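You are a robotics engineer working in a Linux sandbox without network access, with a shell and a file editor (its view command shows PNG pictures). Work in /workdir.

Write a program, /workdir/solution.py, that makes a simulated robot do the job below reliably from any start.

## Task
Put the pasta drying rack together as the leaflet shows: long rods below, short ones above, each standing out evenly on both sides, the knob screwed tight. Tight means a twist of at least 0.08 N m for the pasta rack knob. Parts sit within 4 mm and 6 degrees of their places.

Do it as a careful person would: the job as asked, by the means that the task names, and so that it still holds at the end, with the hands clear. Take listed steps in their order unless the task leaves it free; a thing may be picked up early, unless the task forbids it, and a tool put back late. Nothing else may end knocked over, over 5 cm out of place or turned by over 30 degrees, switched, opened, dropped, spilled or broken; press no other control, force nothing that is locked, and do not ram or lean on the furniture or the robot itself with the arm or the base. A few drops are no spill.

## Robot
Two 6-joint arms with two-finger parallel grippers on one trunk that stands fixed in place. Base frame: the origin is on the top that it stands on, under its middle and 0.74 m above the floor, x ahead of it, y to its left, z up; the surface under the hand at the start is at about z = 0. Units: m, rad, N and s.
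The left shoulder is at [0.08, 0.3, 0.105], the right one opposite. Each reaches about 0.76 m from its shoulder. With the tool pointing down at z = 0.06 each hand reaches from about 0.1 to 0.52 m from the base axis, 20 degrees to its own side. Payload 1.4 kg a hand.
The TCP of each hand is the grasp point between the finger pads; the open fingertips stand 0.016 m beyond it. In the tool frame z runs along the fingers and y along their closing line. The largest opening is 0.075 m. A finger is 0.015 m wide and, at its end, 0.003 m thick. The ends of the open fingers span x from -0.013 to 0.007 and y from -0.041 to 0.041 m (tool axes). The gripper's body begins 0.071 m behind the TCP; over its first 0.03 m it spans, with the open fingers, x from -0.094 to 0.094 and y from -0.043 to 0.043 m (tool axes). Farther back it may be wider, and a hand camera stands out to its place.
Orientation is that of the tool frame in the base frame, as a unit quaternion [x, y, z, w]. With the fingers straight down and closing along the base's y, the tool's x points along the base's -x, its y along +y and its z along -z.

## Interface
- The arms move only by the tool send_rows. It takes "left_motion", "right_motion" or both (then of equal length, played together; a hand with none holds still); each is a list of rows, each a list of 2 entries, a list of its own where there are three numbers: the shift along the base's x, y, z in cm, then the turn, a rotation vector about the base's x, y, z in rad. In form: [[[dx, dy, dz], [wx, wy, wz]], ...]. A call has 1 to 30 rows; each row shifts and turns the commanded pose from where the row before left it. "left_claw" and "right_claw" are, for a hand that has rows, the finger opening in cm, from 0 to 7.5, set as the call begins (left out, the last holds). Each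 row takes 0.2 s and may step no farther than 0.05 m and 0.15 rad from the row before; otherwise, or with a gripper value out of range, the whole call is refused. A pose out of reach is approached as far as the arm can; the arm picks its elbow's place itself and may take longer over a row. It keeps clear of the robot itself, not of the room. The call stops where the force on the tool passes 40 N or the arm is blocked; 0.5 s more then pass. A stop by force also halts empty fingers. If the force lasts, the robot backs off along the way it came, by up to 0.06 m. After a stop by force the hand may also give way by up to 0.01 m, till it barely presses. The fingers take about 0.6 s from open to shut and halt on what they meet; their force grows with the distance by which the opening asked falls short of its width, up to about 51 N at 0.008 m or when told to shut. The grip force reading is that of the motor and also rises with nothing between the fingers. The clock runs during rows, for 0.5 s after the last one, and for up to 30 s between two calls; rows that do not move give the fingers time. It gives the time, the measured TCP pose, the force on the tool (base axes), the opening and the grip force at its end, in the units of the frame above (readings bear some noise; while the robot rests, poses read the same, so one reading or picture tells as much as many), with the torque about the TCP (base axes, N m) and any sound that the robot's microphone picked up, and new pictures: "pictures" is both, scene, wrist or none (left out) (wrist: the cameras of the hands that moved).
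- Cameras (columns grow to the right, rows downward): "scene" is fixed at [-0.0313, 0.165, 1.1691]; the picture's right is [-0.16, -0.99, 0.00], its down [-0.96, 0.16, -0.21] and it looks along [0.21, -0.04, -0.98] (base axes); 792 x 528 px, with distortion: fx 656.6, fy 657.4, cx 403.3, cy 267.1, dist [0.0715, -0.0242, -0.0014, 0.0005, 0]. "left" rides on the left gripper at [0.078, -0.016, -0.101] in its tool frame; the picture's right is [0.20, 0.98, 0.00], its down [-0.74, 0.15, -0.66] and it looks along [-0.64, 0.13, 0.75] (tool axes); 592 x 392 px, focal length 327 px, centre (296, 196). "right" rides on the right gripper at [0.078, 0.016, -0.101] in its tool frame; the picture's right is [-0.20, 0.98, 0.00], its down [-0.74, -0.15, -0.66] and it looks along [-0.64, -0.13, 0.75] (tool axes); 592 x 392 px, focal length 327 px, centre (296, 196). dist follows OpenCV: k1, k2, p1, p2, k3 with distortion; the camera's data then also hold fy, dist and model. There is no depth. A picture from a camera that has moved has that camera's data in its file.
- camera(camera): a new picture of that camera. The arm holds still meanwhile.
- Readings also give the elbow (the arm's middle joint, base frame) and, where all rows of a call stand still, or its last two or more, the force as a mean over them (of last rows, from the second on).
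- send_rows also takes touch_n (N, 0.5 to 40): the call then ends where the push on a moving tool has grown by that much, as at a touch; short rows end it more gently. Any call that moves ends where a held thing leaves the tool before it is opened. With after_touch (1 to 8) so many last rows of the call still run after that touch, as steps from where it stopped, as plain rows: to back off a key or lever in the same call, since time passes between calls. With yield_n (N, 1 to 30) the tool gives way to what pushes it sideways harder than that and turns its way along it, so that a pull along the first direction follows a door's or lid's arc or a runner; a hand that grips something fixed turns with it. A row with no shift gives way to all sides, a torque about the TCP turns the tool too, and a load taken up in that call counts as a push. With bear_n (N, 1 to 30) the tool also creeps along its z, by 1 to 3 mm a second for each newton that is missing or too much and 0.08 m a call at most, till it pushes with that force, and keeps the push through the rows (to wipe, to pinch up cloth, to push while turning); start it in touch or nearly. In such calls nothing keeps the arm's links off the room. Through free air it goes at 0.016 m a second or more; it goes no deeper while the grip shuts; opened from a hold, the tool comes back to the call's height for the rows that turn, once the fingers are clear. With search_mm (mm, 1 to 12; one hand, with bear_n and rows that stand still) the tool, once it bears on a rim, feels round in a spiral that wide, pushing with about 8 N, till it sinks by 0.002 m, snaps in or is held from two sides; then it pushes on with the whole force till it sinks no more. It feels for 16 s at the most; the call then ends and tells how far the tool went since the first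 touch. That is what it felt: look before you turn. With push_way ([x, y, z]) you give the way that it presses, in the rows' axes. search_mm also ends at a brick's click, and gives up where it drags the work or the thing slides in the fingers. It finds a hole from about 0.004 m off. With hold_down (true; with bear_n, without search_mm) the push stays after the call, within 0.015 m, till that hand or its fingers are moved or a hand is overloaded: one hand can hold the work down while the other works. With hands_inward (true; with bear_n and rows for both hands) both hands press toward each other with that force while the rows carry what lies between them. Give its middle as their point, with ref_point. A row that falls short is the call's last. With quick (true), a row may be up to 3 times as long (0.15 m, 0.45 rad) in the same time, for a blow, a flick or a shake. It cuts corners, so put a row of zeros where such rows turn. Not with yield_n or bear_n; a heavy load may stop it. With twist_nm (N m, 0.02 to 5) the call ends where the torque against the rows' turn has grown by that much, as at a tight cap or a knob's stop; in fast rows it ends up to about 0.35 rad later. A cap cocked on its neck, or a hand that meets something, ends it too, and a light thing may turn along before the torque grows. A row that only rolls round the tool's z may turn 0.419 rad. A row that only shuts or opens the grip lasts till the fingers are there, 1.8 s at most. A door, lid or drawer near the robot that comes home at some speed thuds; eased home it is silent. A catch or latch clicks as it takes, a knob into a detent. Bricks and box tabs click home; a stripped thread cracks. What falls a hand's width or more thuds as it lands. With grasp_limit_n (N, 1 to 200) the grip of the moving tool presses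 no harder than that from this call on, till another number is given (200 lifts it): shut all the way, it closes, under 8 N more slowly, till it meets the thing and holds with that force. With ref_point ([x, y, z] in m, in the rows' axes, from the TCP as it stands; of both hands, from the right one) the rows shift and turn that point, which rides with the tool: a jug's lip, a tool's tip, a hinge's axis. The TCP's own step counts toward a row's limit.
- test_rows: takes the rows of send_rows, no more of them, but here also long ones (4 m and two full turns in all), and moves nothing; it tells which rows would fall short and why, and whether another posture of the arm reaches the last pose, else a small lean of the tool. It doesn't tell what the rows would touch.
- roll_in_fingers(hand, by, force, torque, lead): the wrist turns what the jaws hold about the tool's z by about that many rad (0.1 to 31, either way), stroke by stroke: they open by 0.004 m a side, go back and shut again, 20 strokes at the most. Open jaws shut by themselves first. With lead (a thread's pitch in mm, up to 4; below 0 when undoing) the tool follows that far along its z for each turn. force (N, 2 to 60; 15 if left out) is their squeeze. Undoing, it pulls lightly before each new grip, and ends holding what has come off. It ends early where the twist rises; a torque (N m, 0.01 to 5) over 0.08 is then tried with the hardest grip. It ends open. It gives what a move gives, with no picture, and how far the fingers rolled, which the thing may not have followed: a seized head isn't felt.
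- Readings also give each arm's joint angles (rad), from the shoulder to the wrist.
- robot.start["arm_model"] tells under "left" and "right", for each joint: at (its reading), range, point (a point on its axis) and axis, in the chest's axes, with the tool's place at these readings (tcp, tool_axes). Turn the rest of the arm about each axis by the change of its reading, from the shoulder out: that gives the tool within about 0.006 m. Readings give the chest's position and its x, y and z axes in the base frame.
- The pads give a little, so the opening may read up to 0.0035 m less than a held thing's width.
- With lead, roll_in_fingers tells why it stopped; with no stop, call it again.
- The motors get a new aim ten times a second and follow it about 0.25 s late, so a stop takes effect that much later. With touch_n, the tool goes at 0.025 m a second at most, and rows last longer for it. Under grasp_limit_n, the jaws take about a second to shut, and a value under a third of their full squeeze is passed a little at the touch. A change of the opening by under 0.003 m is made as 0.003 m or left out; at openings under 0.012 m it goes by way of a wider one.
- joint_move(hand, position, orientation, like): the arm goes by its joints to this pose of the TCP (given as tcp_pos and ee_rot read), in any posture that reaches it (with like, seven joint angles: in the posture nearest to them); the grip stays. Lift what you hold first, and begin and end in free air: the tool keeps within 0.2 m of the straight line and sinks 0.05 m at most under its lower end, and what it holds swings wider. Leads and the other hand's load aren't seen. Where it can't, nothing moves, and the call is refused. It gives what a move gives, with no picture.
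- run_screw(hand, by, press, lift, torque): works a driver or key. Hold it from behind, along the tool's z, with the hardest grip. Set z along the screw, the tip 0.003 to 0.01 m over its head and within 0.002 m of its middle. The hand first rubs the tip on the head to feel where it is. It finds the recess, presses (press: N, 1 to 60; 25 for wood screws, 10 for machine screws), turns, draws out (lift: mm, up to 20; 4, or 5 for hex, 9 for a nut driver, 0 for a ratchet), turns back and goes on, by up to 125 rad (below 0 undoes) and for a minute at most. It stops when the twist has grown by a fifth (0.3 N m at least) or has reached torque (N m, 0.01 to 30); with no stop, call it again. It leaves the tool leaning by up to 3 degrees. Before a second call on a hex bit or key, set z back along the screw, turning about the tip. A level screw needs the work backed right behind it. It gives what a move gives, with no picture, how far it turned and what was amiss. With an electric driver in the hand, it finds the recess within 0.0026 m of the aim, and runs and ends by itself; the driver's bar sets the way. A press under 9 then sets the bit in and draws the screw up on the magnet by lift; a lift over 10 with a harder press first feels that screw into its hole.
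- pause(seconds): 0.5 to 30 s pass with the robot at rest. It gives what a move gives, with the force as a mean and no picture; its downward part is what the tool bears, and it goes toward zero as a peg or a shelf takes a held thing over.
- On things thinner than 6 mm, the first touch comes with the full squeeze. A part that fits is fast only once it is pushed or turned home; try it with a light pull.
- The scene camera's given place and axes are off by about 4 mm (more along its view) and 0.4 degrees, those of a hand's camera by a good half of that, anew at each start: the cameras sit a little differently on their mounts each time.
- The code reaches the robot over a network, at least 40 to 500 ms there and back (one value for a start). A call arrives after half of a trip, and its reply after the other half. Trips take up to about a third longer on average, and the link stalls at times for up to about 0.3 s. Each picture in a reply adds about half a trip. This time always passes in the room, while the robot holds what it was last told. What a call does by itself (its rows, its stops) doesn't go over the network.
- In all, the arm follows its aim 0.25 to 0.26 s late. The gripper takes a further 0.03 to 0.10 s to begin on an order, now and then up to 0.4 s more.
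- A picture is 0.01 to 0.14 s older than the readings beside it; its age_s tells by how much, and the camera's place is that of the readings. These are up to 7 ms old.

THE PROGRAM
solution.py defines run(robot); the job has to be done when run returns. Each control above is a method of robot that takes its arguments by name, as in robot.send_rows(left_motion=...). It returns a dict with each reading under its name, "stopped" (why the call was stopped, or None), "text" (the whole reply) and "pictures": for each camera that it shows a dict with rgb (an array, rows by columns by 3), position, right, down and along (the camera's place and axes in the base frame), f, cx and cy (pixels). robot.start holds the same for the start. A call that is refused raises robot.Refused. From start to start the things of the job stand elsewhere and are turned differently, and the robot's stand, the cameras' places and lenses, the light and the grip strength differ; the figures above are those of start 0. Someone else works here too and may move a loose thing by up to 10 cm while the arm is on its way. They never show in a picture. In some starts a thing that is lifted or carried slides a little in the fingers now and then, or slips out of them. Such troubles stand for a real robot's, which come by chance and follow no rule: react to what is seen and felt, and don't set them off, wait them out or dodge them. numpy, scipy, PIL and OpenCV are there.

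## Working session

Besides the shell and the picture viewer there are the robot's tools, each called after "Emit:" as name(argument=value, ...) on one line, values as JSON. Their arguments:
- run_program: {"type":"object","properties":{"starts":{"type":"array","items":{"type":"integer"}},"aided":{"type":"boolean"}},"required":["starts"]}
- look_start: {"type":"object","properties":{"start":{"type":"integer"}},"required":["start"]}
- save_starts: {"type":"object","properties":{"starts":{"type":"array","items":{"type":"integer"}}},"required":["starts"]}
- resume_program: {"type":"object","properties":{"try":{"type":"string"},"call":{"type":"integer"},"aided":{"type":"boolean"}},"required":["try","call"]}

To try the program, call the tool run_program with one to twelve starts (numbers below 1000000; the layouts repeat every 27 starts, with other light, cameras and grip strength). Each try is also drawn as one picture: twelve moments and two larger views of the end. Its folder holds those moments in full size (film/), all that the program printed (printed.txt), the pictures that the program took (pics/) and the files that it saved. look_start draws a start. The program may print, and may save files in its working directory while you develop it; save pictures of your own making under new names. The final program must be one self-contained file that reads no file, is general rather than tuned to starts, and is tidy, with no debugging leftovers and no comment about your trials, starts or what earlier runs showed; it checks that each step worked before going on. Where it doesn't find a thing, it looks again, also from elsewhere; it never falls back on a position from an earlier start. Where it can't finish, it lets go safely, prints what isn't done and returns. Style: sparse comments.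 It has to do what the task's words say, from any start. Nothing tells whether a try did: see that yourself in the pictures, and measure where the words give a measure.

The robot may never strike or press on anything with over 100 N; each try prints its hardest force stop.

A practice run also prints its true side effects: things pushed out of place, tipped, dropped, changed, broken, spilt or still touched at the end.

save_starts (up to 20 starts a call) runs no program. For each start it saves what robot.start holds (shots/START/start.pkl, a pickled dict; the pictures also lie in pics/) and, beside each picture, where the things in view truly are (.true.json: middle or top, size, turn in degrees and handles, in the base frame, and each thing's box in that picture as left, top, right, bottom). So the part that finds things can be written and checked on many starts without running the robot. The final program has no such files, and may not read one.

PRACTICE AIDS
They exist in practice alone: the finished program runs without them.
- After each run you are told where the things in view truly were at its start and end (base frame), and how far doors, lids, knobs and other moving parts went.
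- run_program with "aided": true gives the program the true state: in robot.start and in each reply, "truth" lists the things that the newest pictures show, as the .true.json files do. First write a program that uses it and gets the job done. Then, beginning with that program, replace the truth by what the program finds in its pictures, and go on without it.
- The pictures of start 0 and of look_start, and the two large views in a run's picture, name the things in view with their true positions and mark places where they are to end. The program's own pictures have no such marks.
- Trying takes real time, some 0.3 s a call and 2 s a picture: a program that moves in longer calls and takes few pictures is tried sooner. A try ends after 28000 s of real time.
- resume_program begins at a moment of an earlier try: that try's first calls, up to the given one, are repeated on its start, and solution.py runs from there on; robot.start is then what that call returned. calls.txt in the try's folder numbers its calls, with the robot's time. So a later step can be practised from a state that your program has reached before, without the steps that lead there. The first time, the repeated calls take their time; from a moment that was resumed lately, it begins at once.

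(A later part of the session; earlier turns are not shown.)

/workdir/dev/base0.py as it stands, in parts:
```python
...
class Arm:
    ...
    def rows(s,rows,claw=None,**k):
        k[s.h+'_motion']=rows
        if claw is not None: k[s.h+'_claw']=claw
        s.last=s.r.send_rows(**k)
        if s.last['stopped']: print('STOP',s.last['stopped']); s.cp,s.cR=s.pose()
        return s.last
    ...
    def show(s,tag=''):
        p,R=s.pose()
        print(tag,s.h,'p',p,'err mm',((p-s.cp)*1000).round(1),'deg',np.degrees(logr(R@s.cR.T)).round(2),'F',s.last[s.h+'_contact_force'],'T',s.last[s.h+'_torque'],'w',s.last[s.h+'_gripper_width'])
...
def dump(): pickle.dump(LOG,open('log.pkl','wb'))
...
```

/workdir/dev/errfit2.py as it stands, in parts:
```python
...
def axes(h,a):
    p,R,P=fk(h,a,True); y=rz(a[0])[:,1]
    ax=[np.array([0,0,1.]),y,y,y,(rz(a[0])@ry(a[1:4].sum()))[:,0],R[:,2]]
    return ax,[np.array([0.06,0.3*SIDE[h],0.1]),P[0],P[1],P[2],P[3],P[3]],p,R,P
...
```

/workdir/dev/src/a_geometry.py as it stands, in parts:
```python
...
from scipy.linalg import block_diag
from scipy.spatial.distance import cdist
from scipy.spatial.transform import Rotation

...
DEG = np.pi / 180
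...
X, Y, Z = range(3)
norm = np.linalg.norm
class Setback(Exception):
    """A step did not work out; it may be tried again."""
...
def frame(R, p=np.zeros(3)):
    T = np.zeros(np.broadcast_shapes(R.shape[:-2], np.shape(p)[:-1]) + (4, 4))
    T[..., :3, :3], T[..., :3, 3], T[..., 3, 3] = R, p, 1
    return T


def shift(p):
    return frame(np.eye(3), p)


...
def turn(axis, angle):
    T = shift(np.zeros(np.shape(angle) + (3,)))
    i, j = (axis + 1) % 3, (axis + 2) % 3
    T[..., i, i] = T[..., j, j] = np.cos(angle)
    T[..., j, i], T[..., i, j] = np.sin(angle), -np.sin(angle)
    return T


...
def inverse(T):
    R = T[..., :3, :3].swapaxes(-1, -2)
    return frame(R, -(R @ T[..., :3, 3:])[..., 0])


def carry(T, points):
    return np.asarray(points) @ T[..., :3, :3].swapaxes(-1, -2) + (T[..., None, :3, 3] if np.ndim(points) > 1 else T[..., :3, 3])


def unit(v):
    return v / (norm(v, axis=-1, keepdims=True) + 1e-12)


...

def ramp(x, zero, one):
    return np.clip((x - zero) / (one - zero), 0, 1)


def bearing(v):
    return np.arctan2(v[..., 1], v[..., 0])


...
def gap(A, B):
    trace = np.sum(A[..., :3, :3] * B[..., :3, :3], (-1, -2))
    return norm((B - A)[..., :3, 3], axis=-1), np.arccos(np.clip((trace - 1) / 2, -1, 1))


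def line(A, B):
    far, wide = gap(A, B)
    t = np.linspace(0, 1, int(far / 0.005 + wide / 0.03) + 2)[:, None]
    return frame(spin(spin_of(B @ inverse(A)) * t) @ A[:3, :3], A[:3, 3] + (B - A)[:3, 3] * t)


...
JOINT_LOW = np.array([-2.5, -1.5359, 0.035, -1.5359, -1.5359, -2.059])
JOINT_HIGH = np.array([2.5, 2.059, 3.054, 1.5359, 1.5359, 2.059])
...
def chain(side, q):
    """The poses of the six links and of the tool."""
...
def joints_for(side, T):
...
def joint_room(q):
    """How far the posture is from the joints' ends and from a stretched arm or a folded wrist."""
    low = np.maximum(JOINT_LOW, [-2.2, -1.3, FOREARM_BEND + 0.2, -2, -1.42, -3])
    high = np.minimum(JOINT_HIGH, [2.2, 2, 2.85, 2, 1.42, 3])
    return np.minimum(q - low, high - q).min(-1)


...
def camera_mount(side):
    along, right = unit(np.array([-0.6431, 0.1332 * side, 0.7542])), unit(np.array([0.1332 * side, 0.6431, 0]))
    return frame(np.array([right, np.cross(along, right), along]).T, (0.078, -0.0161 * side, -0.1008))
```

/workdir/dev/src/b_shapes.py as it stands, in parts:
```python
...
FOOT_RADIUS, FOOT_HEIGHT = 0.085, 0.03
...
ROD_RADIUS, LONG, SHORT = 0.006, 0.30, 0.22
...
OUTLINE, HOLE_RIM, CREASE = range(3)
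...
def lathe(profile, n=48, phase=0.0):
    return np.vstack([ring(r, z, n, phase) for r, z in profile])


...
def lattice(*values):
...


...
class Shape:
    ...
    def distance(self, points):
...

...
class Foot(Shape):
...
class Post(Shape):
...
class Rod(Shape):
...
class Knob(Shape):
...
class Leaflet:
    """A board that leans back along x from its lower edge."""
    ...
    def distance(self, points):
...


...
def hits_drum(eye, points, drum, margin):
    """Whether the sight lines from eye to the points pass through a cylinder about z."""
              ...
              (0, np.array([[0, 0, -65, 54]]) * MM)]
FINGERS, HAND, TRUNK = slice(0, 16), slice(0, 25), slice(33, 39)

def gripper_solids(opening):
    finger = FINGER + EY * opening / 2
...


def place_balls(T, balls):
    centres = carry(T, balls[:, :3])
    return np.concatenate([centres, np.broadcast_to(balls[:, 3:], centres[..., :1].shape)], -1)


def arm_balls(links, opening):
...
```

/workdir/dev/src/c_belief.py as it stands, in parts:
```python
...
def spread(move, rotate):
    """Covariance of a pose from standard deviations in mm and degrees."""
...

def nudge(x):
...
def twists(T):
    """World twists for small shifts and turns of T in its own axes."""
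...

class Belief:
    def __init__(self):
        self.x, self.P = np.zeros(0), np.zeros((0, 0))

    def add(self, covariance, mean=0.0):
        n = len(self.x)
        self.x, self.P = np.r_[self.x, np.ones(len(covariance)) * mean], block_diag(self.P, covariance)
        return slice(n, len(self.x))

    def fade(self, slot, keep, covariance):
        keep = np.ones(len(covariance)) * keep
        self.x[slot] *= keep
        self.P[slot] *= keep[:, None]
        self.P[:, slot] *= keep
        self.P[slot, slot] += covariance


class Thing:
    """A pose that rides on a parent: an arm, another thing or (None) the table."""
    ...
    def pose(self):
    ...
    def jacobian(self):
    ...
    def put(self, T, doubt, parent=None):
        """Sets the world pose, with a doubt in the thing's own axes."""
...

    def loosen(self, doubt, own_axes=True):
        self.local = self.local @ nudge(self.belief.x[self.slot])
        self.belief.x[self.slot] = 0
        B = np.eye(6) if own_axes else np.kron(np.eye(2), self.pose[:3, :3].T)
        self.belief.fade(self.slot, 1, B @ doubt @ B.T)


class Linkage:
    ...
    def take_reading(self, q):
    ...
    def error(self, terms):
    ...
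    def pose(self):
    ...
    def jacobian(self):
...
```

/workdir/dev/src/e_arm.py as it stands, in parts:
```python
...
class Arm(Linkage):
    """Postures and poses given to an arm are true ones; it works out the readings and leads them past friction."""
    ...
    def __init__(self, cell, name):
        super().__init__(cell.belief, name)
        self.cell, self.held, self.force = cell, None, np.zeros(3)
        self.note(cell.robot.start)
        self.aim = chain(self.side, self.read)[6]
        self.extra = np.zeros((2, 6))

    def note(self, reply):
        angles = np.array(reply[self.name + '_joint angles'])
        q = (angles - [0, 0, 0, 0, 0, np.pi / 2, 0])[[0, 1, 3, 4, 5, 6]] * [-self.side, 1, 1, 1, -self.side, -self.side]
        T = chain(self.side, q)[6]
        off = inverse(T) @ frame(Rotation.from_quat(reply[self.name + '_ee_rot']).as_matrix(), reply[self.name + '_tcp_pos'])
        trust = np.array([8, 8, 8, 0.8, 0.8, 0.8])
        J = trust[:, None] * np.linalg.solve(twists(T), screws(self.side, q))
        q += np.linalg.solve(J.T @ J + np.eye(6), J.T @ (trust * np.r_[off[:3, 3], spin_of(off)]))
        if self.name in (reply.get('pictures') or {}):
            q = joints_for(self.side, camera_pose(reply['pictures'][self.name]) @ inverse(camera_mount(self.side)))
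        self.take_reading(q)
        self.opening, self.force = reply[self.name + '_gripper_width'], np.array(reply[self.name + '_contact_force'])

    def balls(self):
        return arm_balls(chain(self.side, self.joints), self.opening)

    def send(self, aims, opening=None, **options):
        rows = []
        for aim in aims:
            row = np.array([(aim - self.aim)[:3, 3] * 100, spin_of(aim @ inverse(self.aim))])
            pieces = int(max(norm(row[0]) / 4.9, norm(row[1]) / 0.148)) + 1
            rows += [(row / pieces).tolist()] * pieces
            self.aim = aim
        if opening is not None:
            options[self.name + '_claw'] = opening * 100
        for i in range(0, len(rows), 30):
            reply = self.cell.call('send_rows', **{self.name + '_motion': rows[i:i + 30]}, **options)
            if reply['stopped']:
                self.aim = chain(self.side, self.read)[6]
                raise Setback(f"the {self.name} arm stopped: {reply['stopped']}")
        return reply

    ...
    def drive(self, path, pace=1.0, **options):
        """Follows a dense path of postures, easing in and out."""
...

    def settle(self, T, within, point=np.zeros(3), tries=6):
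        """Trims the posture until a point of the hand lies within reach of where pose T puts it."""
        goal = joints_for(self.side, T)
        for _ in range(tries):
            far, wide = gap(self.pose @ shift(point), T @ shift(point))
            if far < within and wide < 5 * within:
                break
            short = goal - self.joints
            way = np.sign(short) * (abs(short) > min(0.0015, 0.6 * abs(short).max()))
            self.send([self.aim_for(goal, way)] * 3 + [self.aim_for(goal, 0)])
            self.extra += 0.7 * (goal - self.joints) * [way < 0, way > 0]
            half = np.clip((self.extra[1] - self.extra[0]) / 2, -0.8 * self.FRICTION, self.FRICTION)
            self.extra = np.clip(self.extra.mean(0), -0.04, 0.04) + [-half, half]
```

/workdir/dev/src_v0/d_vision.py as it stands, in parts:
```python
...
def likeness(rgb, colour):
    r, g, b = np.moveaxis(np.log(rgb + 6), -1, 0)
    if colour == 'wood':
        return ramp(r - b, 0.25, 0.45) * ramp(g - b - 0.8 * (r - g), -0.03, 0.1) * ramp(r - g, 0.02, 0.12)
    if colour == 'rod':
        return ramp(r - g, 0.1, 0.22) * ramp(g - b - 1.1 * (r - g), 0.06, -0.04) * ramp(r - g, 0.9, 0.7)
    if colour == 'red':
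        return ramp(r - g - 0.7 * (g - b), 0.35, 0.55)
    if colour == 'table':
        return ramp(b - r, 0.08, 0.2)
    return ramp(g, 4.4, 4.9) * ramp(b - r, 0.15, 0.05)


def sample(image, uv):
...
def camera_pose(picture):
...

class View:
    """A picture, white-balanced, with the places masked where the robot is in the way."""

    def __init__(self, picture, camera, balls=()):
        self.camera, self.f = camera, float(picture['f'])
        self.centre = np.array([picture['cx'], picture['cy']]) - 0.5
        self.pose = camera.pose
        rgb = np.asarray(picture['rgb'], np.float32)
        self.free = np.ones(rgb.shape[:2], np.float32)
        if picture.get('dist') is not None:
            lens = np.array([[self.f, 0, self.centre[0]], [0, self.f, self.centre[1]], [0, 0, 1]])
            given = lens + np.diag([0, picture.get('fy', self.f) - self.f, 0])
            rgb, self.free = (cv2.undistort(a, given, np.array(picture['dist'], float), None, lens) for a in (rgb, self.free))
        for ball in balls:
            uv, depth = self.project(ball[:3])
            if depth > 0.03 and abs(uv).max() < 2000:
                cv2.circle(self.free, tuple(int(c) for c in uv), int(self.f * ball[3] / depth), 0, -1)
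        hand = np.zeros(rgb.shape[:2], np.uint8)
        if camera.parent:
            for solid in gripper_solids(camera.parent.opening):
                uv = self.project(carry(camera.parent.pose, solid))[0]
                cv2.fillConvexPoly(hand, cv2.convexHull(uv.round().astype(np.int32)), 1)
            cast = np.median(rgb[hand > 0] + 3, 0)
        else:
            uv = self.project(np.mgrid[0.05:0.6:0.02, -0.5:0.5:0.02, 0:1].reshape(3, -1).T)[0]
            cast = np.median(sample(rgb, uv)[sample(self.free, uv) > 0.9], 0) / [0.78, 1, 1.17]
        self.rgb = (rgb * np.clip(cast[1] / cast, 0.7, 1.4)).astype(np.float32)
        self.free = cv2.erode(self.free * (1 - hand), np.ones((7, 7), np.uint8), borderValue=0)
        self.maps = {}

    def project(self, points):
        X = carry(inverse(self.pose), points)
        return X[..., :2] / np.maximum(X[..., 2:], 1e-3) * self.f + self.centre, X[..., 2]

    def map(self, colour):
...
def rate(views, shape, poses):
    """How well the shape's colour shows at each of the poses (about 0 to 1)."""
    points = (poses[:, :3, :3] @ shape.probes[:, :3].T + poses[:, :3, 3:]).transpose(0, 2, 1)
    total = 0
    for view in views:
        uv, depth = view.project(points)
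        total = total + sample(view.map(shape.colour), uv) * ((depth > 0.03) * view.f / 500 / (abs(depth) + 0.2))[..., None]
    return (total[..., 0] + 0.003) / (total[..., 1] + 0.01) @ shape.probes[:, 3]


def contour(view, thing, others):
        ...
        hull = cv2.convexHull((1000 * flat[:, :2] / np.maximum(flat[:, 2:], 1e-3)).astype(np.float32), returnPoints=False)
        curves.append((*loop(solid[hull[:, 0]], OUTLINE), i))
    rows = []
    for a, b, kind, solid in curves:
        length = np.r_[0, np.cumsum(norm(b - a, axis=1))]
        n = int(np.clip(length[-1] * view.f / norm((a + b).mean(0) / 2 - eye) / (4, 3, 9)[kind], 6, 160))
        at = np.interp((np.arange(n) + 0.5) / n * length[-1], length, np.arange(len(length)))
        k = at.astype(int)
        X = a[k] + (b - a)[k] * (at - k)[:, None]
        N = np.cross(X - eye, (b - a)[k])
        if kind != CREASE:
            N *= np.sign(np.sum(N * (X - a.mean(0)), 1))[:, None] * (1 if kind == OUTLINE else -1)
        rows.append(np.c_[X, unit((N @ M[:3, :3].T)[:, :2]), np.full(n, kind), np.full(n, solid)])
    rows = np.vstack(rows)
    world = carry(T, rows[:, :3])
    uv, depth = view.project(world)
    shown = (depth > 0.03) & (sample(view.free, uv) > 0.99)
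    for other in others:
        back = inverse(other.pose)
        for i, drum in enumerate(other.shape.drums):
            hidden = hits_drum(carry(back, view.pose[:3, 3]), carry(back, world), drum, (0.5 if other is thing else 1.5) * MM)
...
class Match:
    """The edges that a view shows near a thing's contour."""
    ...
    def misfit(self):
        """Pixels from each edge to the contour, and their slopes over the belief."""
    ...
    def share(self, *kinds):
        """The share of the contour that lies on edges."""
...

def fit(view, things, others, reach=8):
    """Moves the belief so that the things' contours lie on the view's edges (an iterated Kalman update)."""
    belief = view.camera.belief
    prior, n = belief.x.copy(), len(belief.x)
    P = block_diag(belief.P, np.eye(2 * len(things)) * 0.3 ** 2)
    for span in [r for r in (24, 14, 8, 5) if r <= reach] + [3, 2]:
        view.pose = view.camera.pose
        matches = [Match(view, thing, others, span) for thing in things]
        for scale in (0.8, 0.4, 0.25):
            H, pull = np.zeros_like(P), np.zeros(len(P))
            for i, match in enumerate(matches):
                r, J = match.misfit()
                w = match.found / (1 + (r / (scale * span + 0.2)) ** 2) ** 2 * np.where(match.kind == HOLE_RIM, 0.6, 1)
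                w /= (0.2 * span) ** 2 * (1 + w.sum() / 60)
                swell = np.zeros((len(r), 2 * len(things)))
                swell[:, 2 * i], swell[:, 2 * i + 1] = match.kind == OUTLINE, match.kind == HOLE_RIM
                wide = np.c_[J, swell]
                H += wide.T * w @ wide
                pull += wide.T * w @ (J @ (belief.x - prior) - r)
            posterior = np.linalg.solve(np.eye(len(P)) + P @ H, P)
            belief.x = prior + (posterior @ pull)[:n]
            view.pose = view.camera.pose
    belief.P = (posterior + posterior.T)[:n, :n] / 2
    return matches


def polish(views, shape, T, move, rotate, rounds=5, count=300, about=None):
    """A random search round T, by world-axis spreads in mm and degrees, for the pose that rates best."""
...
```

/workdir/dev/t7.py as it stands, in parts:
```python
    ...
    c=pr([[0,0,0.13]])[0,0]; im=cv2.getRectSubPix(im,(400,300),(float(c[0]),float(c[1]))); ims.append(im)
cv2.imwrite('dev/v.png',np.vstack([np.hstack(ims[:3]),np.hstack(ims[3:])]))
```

```bash
cd /workdir && python - <<'E'
p='/workdir/dev/src/d_vision.py'; s=open(p).read()
s=s.replace('''def ramp(x, zero, one):
    return np.clip((x - zero) / (one - zero), 0, 1)


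''','')
s=s.replace('''    if colour == 'table':
        return ramp(b - r, 0.08, 0.2)
    return ramp(g, 4.4, 4.9) * ramp(b - r, 0.15, 0.05)''','''    return ramp(g, 4.0, 4.6) * ramp(b - r, 0.22, 0.1)''')
s=s.replace('''        X = carry(inverse(self.pose), points)
        return X[..., :2] / np.maximum(X[..., 2:], 1e-3) * self.f + self.centre, X[..., 2]
''','''        return pixels(self.pose, points, self.f, self.centre)
''')
s=s.replace('''class View:
''','''def pixels(camera, points, f, centre):
    ahead = carry(inverse(camera), points)
    return ahead[..., :2] / np.maximum(ahead[..., 2:], 1e-3) * f + centre, ahead[..., 2]


def silhouette(shape, outlines):
    mask = np.zeros(shape, np.uint8)
    for uv in outlines:
        cv2.fillConvexPoly(mask, cv2.convexHull(uv.clip(-9000, 9000).round().astype(np.int32)), 1)
    return mask


class View:
''')
s=s.replace('''        hand = np.zeros(rgb.shape[:2], np.uint8)
        if camera.parent:
            for solid in gripper_solids(camera.parent.opening):
                uv = self.project(carry(camera.parent.pose, solid))[0]
                cv2.fillConvexPoly(hand, cv2.convexHull(uv.round().astype(np.int32)), 1)
            cast = np.median(rgb[hand > 0] + 3, 0)
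''','''        if camera.parent:
            solids = gripper_solids(camera.parent.opening)
            hand = silhouette(self.free.shape, [self.project(carry(camera.parent.pose, s))[0] for s in solids])
            cast = np.median(rgb[hand > 0] + 3, 0)
            self.free *= 1 - hand
''')
s=s.replace("cv2.erode(self.free * (1 - hand), ","cv2.erode(self.free, ")
s=s.replace("points = (poses[:, :3, :3] @ shape.probes[:, :3].T + poses[:, :3, 3:]).transpose(0, 2, 1)","points = carry(poses, shape.probes[:, :3])")
s=s.replace('''        X = a[k] + (b - a)[k] * (at - k)[:, None]
        N = np.cross(X - eye, (b - a)[k])
        if kind != CREASE:
            N *= np.sign(np.sum(N * (X - a.mean(0)), 1))[:, None] * (1 if kind == OUTLINE else -1)
        rows.append(np.c_[X, unit''','''        places = a[k] + (b - a)[k] * (at - k)[:, None]
        N = np.cross(places - eye, (b - a)[k])
        if kind != CREASE:
            N *= np.sign(np.sum(N * (places - a.mean(0)), 1))[:, None] * (1 if kind == OUTLINE else -1)
        rows.append(np.c_[places, unit''')
s=s[:s.index('def fit(')]+'''def polish(views, shape, T, doubt, rounds=5, count=300):
    """A random search for the nudge of T, within the doubt, that rates best; gives it and its score."""
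    dice = np.random.default_rng(0)
    mean, scatter, stiffness = np.zeros(6), doubt * 1.5, np.linalg.pinv(doubt)
    for _ in range(rounds):
        steps = np.vstack([mean, dice.multivariate_normal(mean, scatter, count, check_valid='ignore')])
        scores = rate(views, shape, T @ nudge(steps))
        best = np.argsort(0.004 * np.sum(steps @ stiffness * steps, 1) - scores)[:count // 15]
        mean, scatter = steps[best[0]], np.cov(steps[best].T) + 0.03 * scatter
    return mean, scores[best[0]]


def line_up(view, thing):
    """Moves the belief's mean so that the thing roughly covers its colour in the view."""
    belief, T = thing.belief, thing.pose
    J = np.linalg.solve(twists(T), thing.jacobian() - view.camera.jacobian())
    doubt = J @ belief.P @ J.T
    if np.sqrt(np.trace(doubt[:3, :3]) + 0.01 * np.trace(doubt[3:5, 3:5])) > 0.015 * gap(T, view.pose)[0]:
        step = polish([view], thing.shape, T, doubt)[0]
        belief.x += belief.P @ J.T @ np.linalg.solve(doubt + spread(0.3, 0.1), step)
        view.pose = view.camera.pose


def fit(view, things, others):
    """An iterated Kalman update that lays the things' contours on the view's edges; gives matches and surprise."""
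    belief = view.camera.belief
    prior, n = belief.x.copy(), len(belief.x)
    P = block_diag(belief.P, np.eye(2 * len(things)) * 0.3 ** 2)
    view.pose = view.camera.pose
    for thing in things:
        line_up(view, thing)
    for span in (12, 8, 5, 3, 2):
        matches = [Match(view, thing, others, span) for thing in things]
        for scale in (0.8, 0.4, 0.25):
            H, pull = np.zeros_like(P), np.zeros(len(P))
            for i, match in enumerate(matches):
                r, J = match.misfit()
                w = match.found / (1 + (r / (scale * span + 0.2)) ** 2) ** 2 * np.where(match.kind == HOLE_RIM, 0.6, 1)
                w /= (0.2 * span) ** 2 * (1 + w.sum() / 60)
                swell = np.zeros((len(r), 2 * len(things)))
                swell[:, 2 * i], swell[:, 2 * i + 1] = match.kind == OUTLINE, match.kind == HOLE_RIM
                wide = np.c_[J, swell]
                H += wide.T * w @ wide
                pull += wide.T * w @ (J @ (belief.x - prior) - r)
            posterior = np.linalg.solve(np.eye(len(P)) + P @ H, P)
            step = posterior @ pull
            belief.x = prior + step[:n]
            view.pose = view.camera.pose
    belief.P = (posterior + posterior.T)[:n, :n] / 2
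    return matches, step @ (pull - H @ step)


def scan_table(views, shape, resting, places, yaws=(0,), most=1):
    """The best-rated of the places for a shape in a given resting pose, as (pose, score) pairs."""
    centre = carry(resting, shape.probes[shape.probes[:, 3] > 0, :3]).mean(0)
    seen = sum(sample(view.map(shape.colour), view.project(places + centre)[0]) for view in views)
    places = places[seen[:, 0] > 0.4 * seen[:, 1] + 0.05]
    if not len(places):
        return []
    scores, found = np.array([rate(views, shape, shift(places) @ turn(Z, yaw) @ resting) for yaw in yaws]), []
    for _ in range(most):
        i, j = np.unravel_index(scores.argmax(), scores.shape)
        T = shift(places[j]) @ turn(Z, yaws[i]) @ resting
        step, score = polish(views, shape, T, level_doubt(T, shape, [6, 6, 0], [0, 0, 3 * (len(yaws) > 1)]))
        found.append((T @ nudge(step), min(score, scores[i, j] + 0.5)))
        if most > 1:
            scores[:, shape.distance(carry(inverse(found[-1][0]), places + centre)) < 0.018] = -1
    return found


'''
open(p,'w').write(s)
p='/workdir/dev/src/c_belief.py'; s=open(p).read()
s=s.replace('''class Belief:''','''def level_doubt(T, shape, move, rotate):
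    """A spread in the world's axes about the shape's middle, expressed in the axes of its pose T."""
    B = twists(inverse(T) @ shift(carry(T, shape.middle)))
    return B @ spread(np.array(move), np.array(rotate)) @ B.T


class Belief:''')
s=s.replace('''    def loosen(self, doubt, own_axes=True):''','''    def loosen(self, doubt):''')
s=s.replace('''        B = np.eye(6) if own_axes else np.kron(np.eye(2), self.pose[:3, :3].T)
        self.belief.fade(self.slot, 1, B @ doubt @ B.T)''','''        self.belief.fade(self.slot, 1, doubt)''')
open(p,'w').write(s)
p='/workdir/dev/src/e_arm.py'; s=open(p).read()
s=s.replace('''        if self.name in (reply.get('pictures') or {}):
            q = joints_for(self.side, camera_pose(reply['pictures'][self.name]) @ inverse(camera_mount(self.side)))
''','')
s=s.replace('''            if reply['stopped']:
                self.aim = chain(self.side, self.read)[6]
                raise Setback(f"the {self.name} arm stopped: {reply['stopped']}")''','''            if reply['stopped'] or 'out of reach' in reply['text']:
                self.aim = chain(self.side, self.read)[6]
                raise Setback(f"the {self.name} arm stopped: {reply['stopped'] or 'out of reach'}")''')
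s=s.replace('''    def balls(self):
        return arm_balls(chain(self.side, self.joints), self.opening)
''','''    def load(self):
        """Balls round what the hand holds, in the tool's axes."""
        return place_balls(inverse(self.pose) @ self.held.pose, self.held.shape.balls) if self.held else np.zeros((0, 4))

    def balls(self, q=None, opening=None, load=np.zeros((0, 4))):
        links = chain(self.side, self.joints if q is None else q)
        return np.concatenate([arm_balls(links, opening or self.opening), place_balls(links[6], load)], -2)
''')
s=s.replace('''    def settle(self''','''    def glide(self, T, pace=0.5, **options):
        path = joints_for(self.side, line(self.pose, T))
        if joint_room(path).min() < -0.08:
            raise Setback(f'the {self.name} arm cannot go straight there')
        return self.drive(path, pace, **options)

    def settle(self''')
open(p,'w').write(s)
p='/workdir/dev/src/b_shapes.py'; s=open(p).read()
s=s.replace('''    centres = carry(T, balls[:, :3])
    return np.concatenate([centres, np.broadcast_to(balls[:, 3:], centres[..., :1].shape)], -1)''','''    centres = carry(T, balls[..., :3])
    return np.concatenate([centres, np.broadcast_to(balls[..., 3:], centres[..., :1].shape)], -1)


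def ball_gaps(a, b):
    """For each ball of a, the gap to the nearest of b."""
    p, q = a[..., :3], b[..., :3].swapaxes(-1, -2)
    apart = np.sum(p * p, -1, keepdims=True) + np.sum(q * q, -2, keepdims=True) - 2 * p @ q
    return (np.sqrt(abs(apart)) - b[..., None, :, 3]).min(-1, initial=1.0) - a[..., 3]''')
s=s.replace("FINGERS, HAND, TRUNK = slice(0, 16), slice(0, 25), slice(33, 39)","""FINGER_END, HAND_END, WRIST_END, FOREARM_END, ARM_END = 16, 25, 29, 33, 39
MAST = np.array([[-0.1 * z, 0, z, 0.035 + 0.02 * (z == 0)] for z in np.arange(0, 0.8, 0.04)])""")
open(p,'w').write(s)
p='/workdir/dev/src/a_geometry.py'; s=open(p).read()
s=s.replace("from scipy.spatial.distance import cdist\n","")
open(p,'w').write(s)
E
cat > dev/src/f_cell.py <<'E'
# ---------------------------------------------------------------- both arms among the things on the table

PARK = np.array([0, -0.6, 1.65, 1.25, 0, 0])
MARGIN = 0.02


class Cell:
    """Finds ways and viewpoints for the arms and keeps the belief in step with the pictures."""

    def __init__(self, robot):
        self.robot, self.belief, self.dice = robot, Belief(), np.random.default_rng(0)
        self.arms = [Arm(self, name) for name in ('left', 'right')]
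        self.scene_camera = Thing(self.belief, 'scene')
        self.scene_camera.put(camera_pose(robot.start['pictures']['scene']), spread([4, 4, 8], 0.4))
        picture = robot.start['pictures']['left']
        self.lens, self.picture_size = (picture['f'], np.array([picture['cx'], picture['cy']])), np.shape(picture['rgb'])[:2]
        self.things = []
        self.bounds = np.array([[-0.25, -0.45], [0.44, 0.43]])

    def add(self, name, shape):
        self.things.append(Thing(self.belief, name, shape))
        return self.things[-1]

    def other(self, arm):
        return self.arms[arm is self.arms[0]]

    def call(self, control, **arguments):
        reply = getattr(self.robot, control)(**arguments)
        for arm in self.arms:
            arm.note(reply)
        return reply

    def obstacles(self, *without):
        held = [arm.held for arm in self.arms]
        return {thing: thing.pose for thing in self.things if thing.known and thing not in held and thing not in without}

    def clearance(self, arm, q, obstacles, opening=None, load=None, touch=None, strangers=np.zeros((0, 4))):
        """The least gap of each posture. Fingers and load may meet the things in touch, and then come nearer to all."""
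        balls = arm.balls(q, opening, arm.load() if load is None else load)
        moving = np.delete(balls, [ARM_END - 2, ARM_END - 1], -2)
        centres, radii = moving[..., :3], moving[..., 3]
        index = np.arange(radii.shape[-1])
        fine, outer = (index < FINGER_END) | (index >= ARM_END - 2), (index < HAND_END) | (index >= ARM_END - 2)
        close = fine & (touch is not None)
        gaps = centres[..., 2] - radii + MARGIN * close
        for thing, T in obstacles.items():
            apart = thing.shape.distance(carry(inverse(T), centres)) - radii
            gaps = np.minimum(gaps, apart + (close & (thing in (touch or ()))))
        gaps *= np.where(close, 4, 1)
        room = np.minimum(centres[..., :2] - self.bounds[0], self.bounds[1] - centres[..., :2]).min(-1) - radii + MARGIN
        own = ball_gaps(moving[..., outer, :], balls[..., WRIST_END + 1:ARM_END, :]).min(-1)
        return np.minimum(np.min([gaps, room, ball_gaps(moving, np.vstack([MAST, strangers])) - 0.01], (0, -1)), own)

    def ease(self, arm, T, obstacles, load=None, **how):
        """1 where the hand can take pose T with room to spare; below 0 where it cannot."""
        q = joints_for(arm.side, T)
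        ease = np.minimum(joint_room(q - arm.error(arm.terms)) / 0.2 - 0.15, 1)
        able = ease > 0
        if able.any():
            load = load[able] if np.ndim(load) > 2 else load
            ease[able] = np.minimum(ease[able], self.clearance(arm, q[able], obstacles, load=load, **how) / 0.03 - 0.1)
        return ease

    def route(self, arm, goal):
        """Postures that lead to the goal, from trees grown at both ends; None if there is no way."""
        start, other = arm.joints, self.other(arm)
        how = dict(obstacles=self.obstacles(), load=arm.load(), strangers=other.balls(load=other.load()))
        ends = np.array([start, goal])
        tight = self.clearance(arm, ends, **how) - 0.002

        def between(a, b):
            return np.linspace(a, b, int(norm(b - a) / 0.035) + 2)

        def free(path):
            need = np.minimum(MARGIN, (tight + 0.04 * norm(path[:, None] - ends, axis=2)).min(1))
            return np.cumprod(self.clearance(arm, path, **how) > need).sum()

        def joins(a, b):
            return free(between(a, b)) == len(between(a, b))

        trees, corners = ([[start]], [[goal]]), [start, goal] if joins(start, goal) else None
        for i in range(600):
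            if corners:
                break
            mine, theirs = trees[i % 2], trees[1 - i % 2]
            blend = self.dice.dirichlet([1, 1, 1]) @ [start, goal, np.r_[ends[i % 2, 0], -0.4, 1.2, 1, ends[i % 2, 4:]]]
            target = np.clip(blend + self.dice.normal(0, min(0.1 + i / 80, 0.8), 6), JOINT_LOW + 0.15, JOINT_HIGH - 0.15)
            target[2] = np.clip(target[2], 0.6, 2.7)
            branch = min(mine, key=lambda b: norm(b[-1] - target))
            path = between(branch[-1], target)
            reached = free(path)
            if reached > 3:
                mine.append(branch + [path[reached - 2]])
                near = min(theirs, key=lambda b: norm(b[-1] - mine[-1][-1]))
                if joins(mine[-1][-1], near[-1]):
                    corners = (mine[-1] + near[::-1])[::1 - 2 * (i % 2)]
        if not corners:
            return None
        path = np.vstack([between(a, b) for a, b in zip(corners, corners[1:])])
        for _ in range(20 * (len(corners) > 2)):
            i, j = np.sort(self.dice.integers(len(path), size=2))
            if joins(path[i], path[j]):
                path = np.vstack([path[:i], between(path[i], path[j]), path[j:]])
        return path

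    def move(self, arm, goal, **options):
        other = self.other(arm)
        path = None
        if other.busy or ball_gaps(arm.balls(goal, load=arm.load()), other.balls()).min() > 0.03:
            path = self.route(arm, goal)
        if path is None and not other.busy and goal is not PARK:
            self.move(other, PARK)
            path = self.route(arm, goal)
        if path is None:
            raise Setback(f'no free way for the {arm.name} arm')
        arm.drive(path, **options)

    def picture(self, arm=None):
        """A view from an arm's camera or from the scene camera."""
        camera = arm.camera if arm else self.scene_camera
        picture = self.robot.camera(camera=camera.name)['pictures'][camera.name]
        if arm:
            arm.take_reading(joints_for(arm.side, camera_pose(picture) @ inverse(camera_mount(arm.side))))
        return View(picture, camera, np.vstack([MAST] + [a.balls()[WRIST_END * (a is arm):] for a in self.arms]))

    def in_sight(self, arm, cameras, points, subjects):
        """For each camera pose, the share of the points that it would show."""
        hand = silhouette(self.picture_size, [pixels(camera_mount(arm.side), s, *self.lens)[0] for s in gripper_solids(arm.opening)])
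        free = cv2.erode(1 - hand.astype(np.float32), np.ones((25, 25), np.uint8), borderValue=0)
        shown = sample(free, pixels(cameras, points, *self.lens)[0]) > 0.9
        eyes = cameras[:, None, :3, 3]
        for thing in self.things:
            if thing.known and thing not in subjects:
                back = inverse(thing.pose)
                for drum in thing.shape.drums:
                    shown &= ~hits_drum(carry(back, eyes), carry(back, points), drum, 0.003)
        for ball in self.other(arm).balls():
            t = np.sum((ball[:3] - eyes) * (points - eyes), -1) / np.sum((points - eyes) ** 2, -1)
            shown &= norm(eyes + (points - eyes) * t.clip(0, 1)[..., None] - ball[:3], axis=-1) > ball[3]
        return shown.mean(1)

    def viewpoint(self, arm, points, distance, subjects=(), dislike=None):
        """A posture from which the arm's camera shows the points, and its cost."""
        n, middle, other = 12000, points.mean(0), self.other(arm)
        f, centre = self.lens
        rays = unit(np.c_[(self.dice.uniform((190, 45), (400, 190), (n, 2)) - centre) / f, np.ones(n)])
        R = Rotation.from_quat(self.dice.normal(size=(n, 4))).as_matrix()
        cameras = frame(R, middle - (R @ rays[..., None])[..., 0] * self.dice.uniform(*distance, (n, 1)))
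        tools = cameras @ inverse(inverse(arm.pose) @ arm.camera.pose)
        ease = self.ease(arm, tools, self.obstacles(), strangers=np.vstack([other.balls(load=other.load()), other.claim]))
        cameras, q, ease = cameras[ease > 0.4], joints_for(arm.side, tools[ease > 0.4]), ease[ease > 0.4]
        if not len(q):
            return None, np.inf
        sight = cameras[:, :3, 3] - middle
        cost = (4 * (1 - self.in_sight(arm, cameras, points, subjects)) + 0.5 * (1 - ease) + 3 * norm(sight, axis=1)
                + 0.2 * norm(q - arm.joints, axis=1) + (dislike(unit(sight), q) if dislike else 0))
        return q[cost.argmin()], cost.min()

    def look_at(self, points, distance, arm=None, **how):
        """Takes the given arm, or the better of the free ones, to where it sees the points."""
        offers = [(*self.viewpoint(a, points, distance, **how), a) for a in self.arms if a is arm or not (arm or a.busy)]
        q, _, arm = min(offers, key=lambda offer: offer[1])
        if q is None:
            raise Setback('no place to look from')
        self.move(arm, q)
        return self.picture(arm)

    def track(self, view, *things):
        """Fits the things to the view; gives the matches of those that it really shows."""
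        x, P = self.belief.x.copy(), self.belief.P.copy()
        things = list(things)
        while things:
            matches, surprise = fit(view, things, [thing for thing in self.things if thing.known])
            worst = min(matches, key=lambda match: match.share(OUTLINE))
            if worst.share(OUTLINE) > 0.5 and surprise < 60:
                return {match.thing: match for match in matches}
            things.remove(worst.thing)
            self.belief.x, self.belief.P = x.copy(), P.copy()
        return {}

    def choose_pose(self, view, thing, poses, doubt, merit):
        """Fits the thing from each of the poses and keeps the fit of most merit; gives that merit."""
        x, P = self.belief.x.copy(), self.belief.P.copy()

        def attempt(T):
            self.belief.x, self.belief.P = x.copy(), P.copy()
            thing.put(T, level_doubt(T, thing.shape, *doubt))
            match = self.track(view, thing).get(thing)
            return merit(match) if match else 0

        return attempt(max(poses, key=attempt))


E
sed -i 's/        self.cell, self.held, self.force = cell, None, np.zeros(3)/        self.cell, self.held, self.busy, self.claim = cell, None, False, np.zeros((0, 4))/' dev/src/e_arm.py
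cat > dev/src/g_survey.py <<'E'
# ---------------------------------------------------------------- finding the parts

class Bench(Cell):
    """The cell with the rack's parts, and how to find them."""

    def __init__(self, robot):
        super().__init__(robot)
        self.foot, self.post, self.knob = self.add('foot', Foot()), self.add('post', Post()), self.add('knob', Knob())
        self.rods = [self.add('long rod', Rod(LONG)) for _ in range(4)] + [self.add('short rod', Rod(SHORT)) for _ in range(3)]
        self.leaflet = self.add('leaflet', Leaflet())

    def calibrate(self, arm, count=5):
        """Learns the arm's errors from unlike views of the foot."""
        views, postures = [], []

        def dislike(sight, q):
            return 2 * ramp(sight[:, 2], 0.75, 0.4) + sum(1.6 * np.exp(-norm(q - p, axis=1)) for p in postures)

        for _ in range(count + 3):
            near = len(views) > 1
            rim = carry(self.foot.pose, lathe([(0.02, FOOT_HEIGHT), (0.06 if near else 0.1, FOOT_HEIGHT)], 8))
            view = self.look_at(rim, (0.16 if near else 0.25, 0.55), arm, subjects=[self.foot], dislike=dislike)
            postures.append(arm.joints)
            if self.track_foot(view):
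                views.append(view)
            if len(views) == count:
                return views
        raise Setback('the foot is not where it was seen')

    def track_foot(self, view):
        match = self.track(view, self.foot).get(self.foot)
        if match and match.share(HOLE_RIM) < 0.6 and np.sum(match.kind == HOLE_RIM) > 12:
            base = self.foot.pose

            def rim_share(yaw):
                self.foot.local = base @ turn(Z, yaw)
                return Match(view, self.foot, [], 2).share(HOLE_RIM)

            self.foot.loosen(spread(0, [0, 0, 8]))
            rim_share(max(np.arange(0, 180, 5) * DEG, key=rim_share))
            match = self.track(view, self.foot).get(self.foot)
        return match


E
cat > dev/harness.py <<'E'


# ================================================================ DEV HARNESS
import pickle as _pk, time as _time, os as _os, traceback as _tb
np.set_printoptions(precision=4, suppress=True, linewidth=200)
class _Pick(_pk.Pickler):
    def persistent_id(s, o):
        if isinstance(o, _Rec): return 'ROBOT'
        if isinstance(o, type) and globals().get(o.__name__) is o and o.__module__ == Thing.__module__: return o.__name__
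class _Unpick(_pk.Unpickler):
    def persistent_load(s, n): return _G.get('robot') if n == 'ROBOT' else globals()[n]
def _save(name, o):
    with open(name, 'wb') as f: _Pick(f, 2).dump(o)
def _load(name): return _Unpick(open(name, 'rb')).load()
_G = dict(n=0, pic=0, t=0, truth=None)
class _Rec:
    def __init__(s, r): s.r = r; s.start = r.start; s.Refused = r.Refused; _G['robot'] = s; _G['truth'] = r.start.get('truth')
    def __getattr__(s, name):
        def f(**k):
            o = getattr(s.r, name)(**k); _G['n'] += 1; _G['t'] = o.get('time_s', _G['t']); _G['last'] = o
            if o.get('truth'): _G['truth'] = o['truth']
            odd = {a: b for a, b in o.items() if b is not None and a not in ('text', 'truth', 'pictures', 'time_s') and not a.startswith(('left_', 'right_', 'chest')) and 'joints allow' not in a}
            if odd and name != 'camera': log('  !!', odd)
            return o
        return f
def log(*a):
    with open('log.txt', 'a') as f: print(f"[{_G['n']} {_G['t']:.0f}s]", *a, file=f)
def overlay(view, matches, sc=2):
    im = cv2.resize(np.clip(view.rgb, 0, 255).astype(np.uint8)[:, :, ::-1], None, fx=sc, fy=sc, interpolation=cv2.INTER_CUBIC)
    for m in matches:
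        uv = view.project(carry(m.thing.pose, m.points))[0]; r = m.misfit()[0]
        for u, ok in zip(uv, m.found & (abs(r) < 1.2)):
            cv2.circle(im, tuple(int(c) for c in np.round(((u.clip(-999, 9999) + 0.5) * sc - 0.5) * 8)), 8 if sc > 1 else 4, (0, 255, 0) if ok else (255, 0, 255), -1, cv2.LINE_AA, 3)
    return im
def _instrument():
    global fit
    _fit, _picture = fit, Cell.picture
    def picture(self, arm=None):
        v = _picture(self, arm); _G['pic'] += 1; v.id = _G['pic']; v.fits = 0
        _os.makedirs('dbg', exist_ok=True); _save(f'dbg/{v.id:03d}.pkl', (self, v.camera, _G['last']))
        cv2.imwrite(f'dbg/{v.id:03d}.jpg', overlay(v, [], 1)); return v
    def fit2(view, things, others):
        before = [inverse(view.camera.pose) @ t.pose for t in things]
        ms, s = _fit(view, things, others); view.fits += 1
        log(f'   fit {view.id}.{view.fits} {view.camera.name} surprise {s:.0f}', ' | '.join(f"{m.thing.name} n{len(m.kind)} {m.share(OUTLINE):.2f}/{m.share(HOLE_RIM):.2f} d{gap(b, inverse(view.pose) @ m.thing.pose)[0] * 1e3:.1f}" for m, b in zip(ms, before)))
        cv2.imwrite(f'dbg/{view.id:03d}.jpg' if view.fits == 1 else f'dbg/{view.id:03d}_{view.fits}.jpg', overlay(view, ms)); return ms, s
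    fit, Cell.picture = fit2, picture
def checkpoint(job, name):
    _save(f"ck_{name}.pkl", job); log('CHECKPOINT', name)
def truth(name):
    return [(t['centre'], t['yaw'], t['tilt']) for t in _G['truth'] or [] if t['name'].endswith(name)]
E
cat > dev/lib.py <<'E'
import glob,pickle,sys,os,json,time
os.environ['OPENBLAS_NUM_THREADS']='1'
for f in sorted(glob.glob('/workdir/dev/src/*.py'))+['/workdir/dev/harness.py']: exec(compile(open(f).read(),f,'exec'))
log=print
def grid(ims,cols,out='/workdir/dev/v.png'):
    ims=list(ims)
    while len(ims)%cols: ims.append(np.zeros_like(ims[0]))
    cv2.imwrite(out,np.vstack([np.hstack(ims[i:i+cols]) for i in range(0,len(ims),cols)]))
def moment(run,i):
    job,cam,o=_load(f'{run}/dbg/{i:03d}.pkl'); arm=cam.parent
    return job,View(o['pictures'][cam.name],cam,np.vstack([MAST]+[a.balls()[WRIST_END*(a is arm):] for a in job.arms])),o
E
cat > dev/show.py <<'E'
import sys,cv2,numpy as np
# show.py run cols scale ids...
run,cols,sc=sys.argv[1],int(sys.argv[2]),float(sys.argv[3]); ims=[]
for i in sys.argv[4:]:
    r=run
    if ':' in i: r,i=i.split(':'); r=run+r
    a=i.split('.'); im=cv2.imread(f'runs/{r}/dbg/{int(a[0]):03d}'+('_'+a[1] if len(a)>1 and a[1]!='1' else '')+'.jpg')
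    im=cv2.resize(im,(int(592*sc),int(392*sc)),interpolation=cv2.INTER_AREA); cv2.putText(im,r[4:]+' '+i,(4,16),0,0.5,(0,255,255),1); ims.append(im)
while len(ims)%cols: ims.append(np.zeros_like(ims[0]))
cv2.imwrite('dev/v.png',np.vstack([np.hstack(ims[i:i+cols]) for i in range(0,len(ims),cols)]))
E
cat > dev/mk.sh <<'E'
#!/bin/bash
cd /workdir; cat dev/src/*.py dev/harness.py $1 > solution.py; python -m pyflakes solution.py 2>/dev/null | grep -v "_time\|_tb\|redefinition" ; python -c "import solution"
E
chmod +x dev/mk.sh
cat > dev/x1.py <<'E'
def run(robot):
    _instrument(); b=Bench(_Rec(robot))
    for a in b.arms:
        a.drive(np.vstack([joints_for(a.side,line(a.pose,shift([-0.08,0,0.03])@a.pose)),np.linspace(joints_for(a.side,shift([-0.08,0,0.03])@a.pose),PARK,20)]))
    v=b.picture()
    T,s=scan_table([v],b.foot.shape,np.eye(4),lattice(np.arange(0.1,0.6,0.012),np.arange(-0.5,0.5,0.012),[0]))[0]
    log(T[:3,3],s,truth('foot'))
    b.foot.put(T,spread([15,15,0.1],[0.02,0.02,30]))
    y=T[1,3]
    for a in b.arms:
        b.calibrate(a); log(b.foot.pose[:3,3],bearing(b.foot.pose[:,0])/DEG,b.belief.x[a.errors][:6]/DEG,b.belief.x[a.camera.slot]*1e3)
        for p in ((0.28,y+0.3*a.side,0),(0.52,y+0.25*a.side,0)):
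            b.look_at(np.array(p)+lathe([(0.06,0),(0.15,0)],8),(0.3,0.7),a,subjects=b.things,dislike=lambda s,q:2*ramp(s[:,2],0.8,0.3))
        b.move(a,PARK)
    checkpoint(b,'cal')
E
dev/mk.sh dev/x1.py
```

```text
(no output)
```

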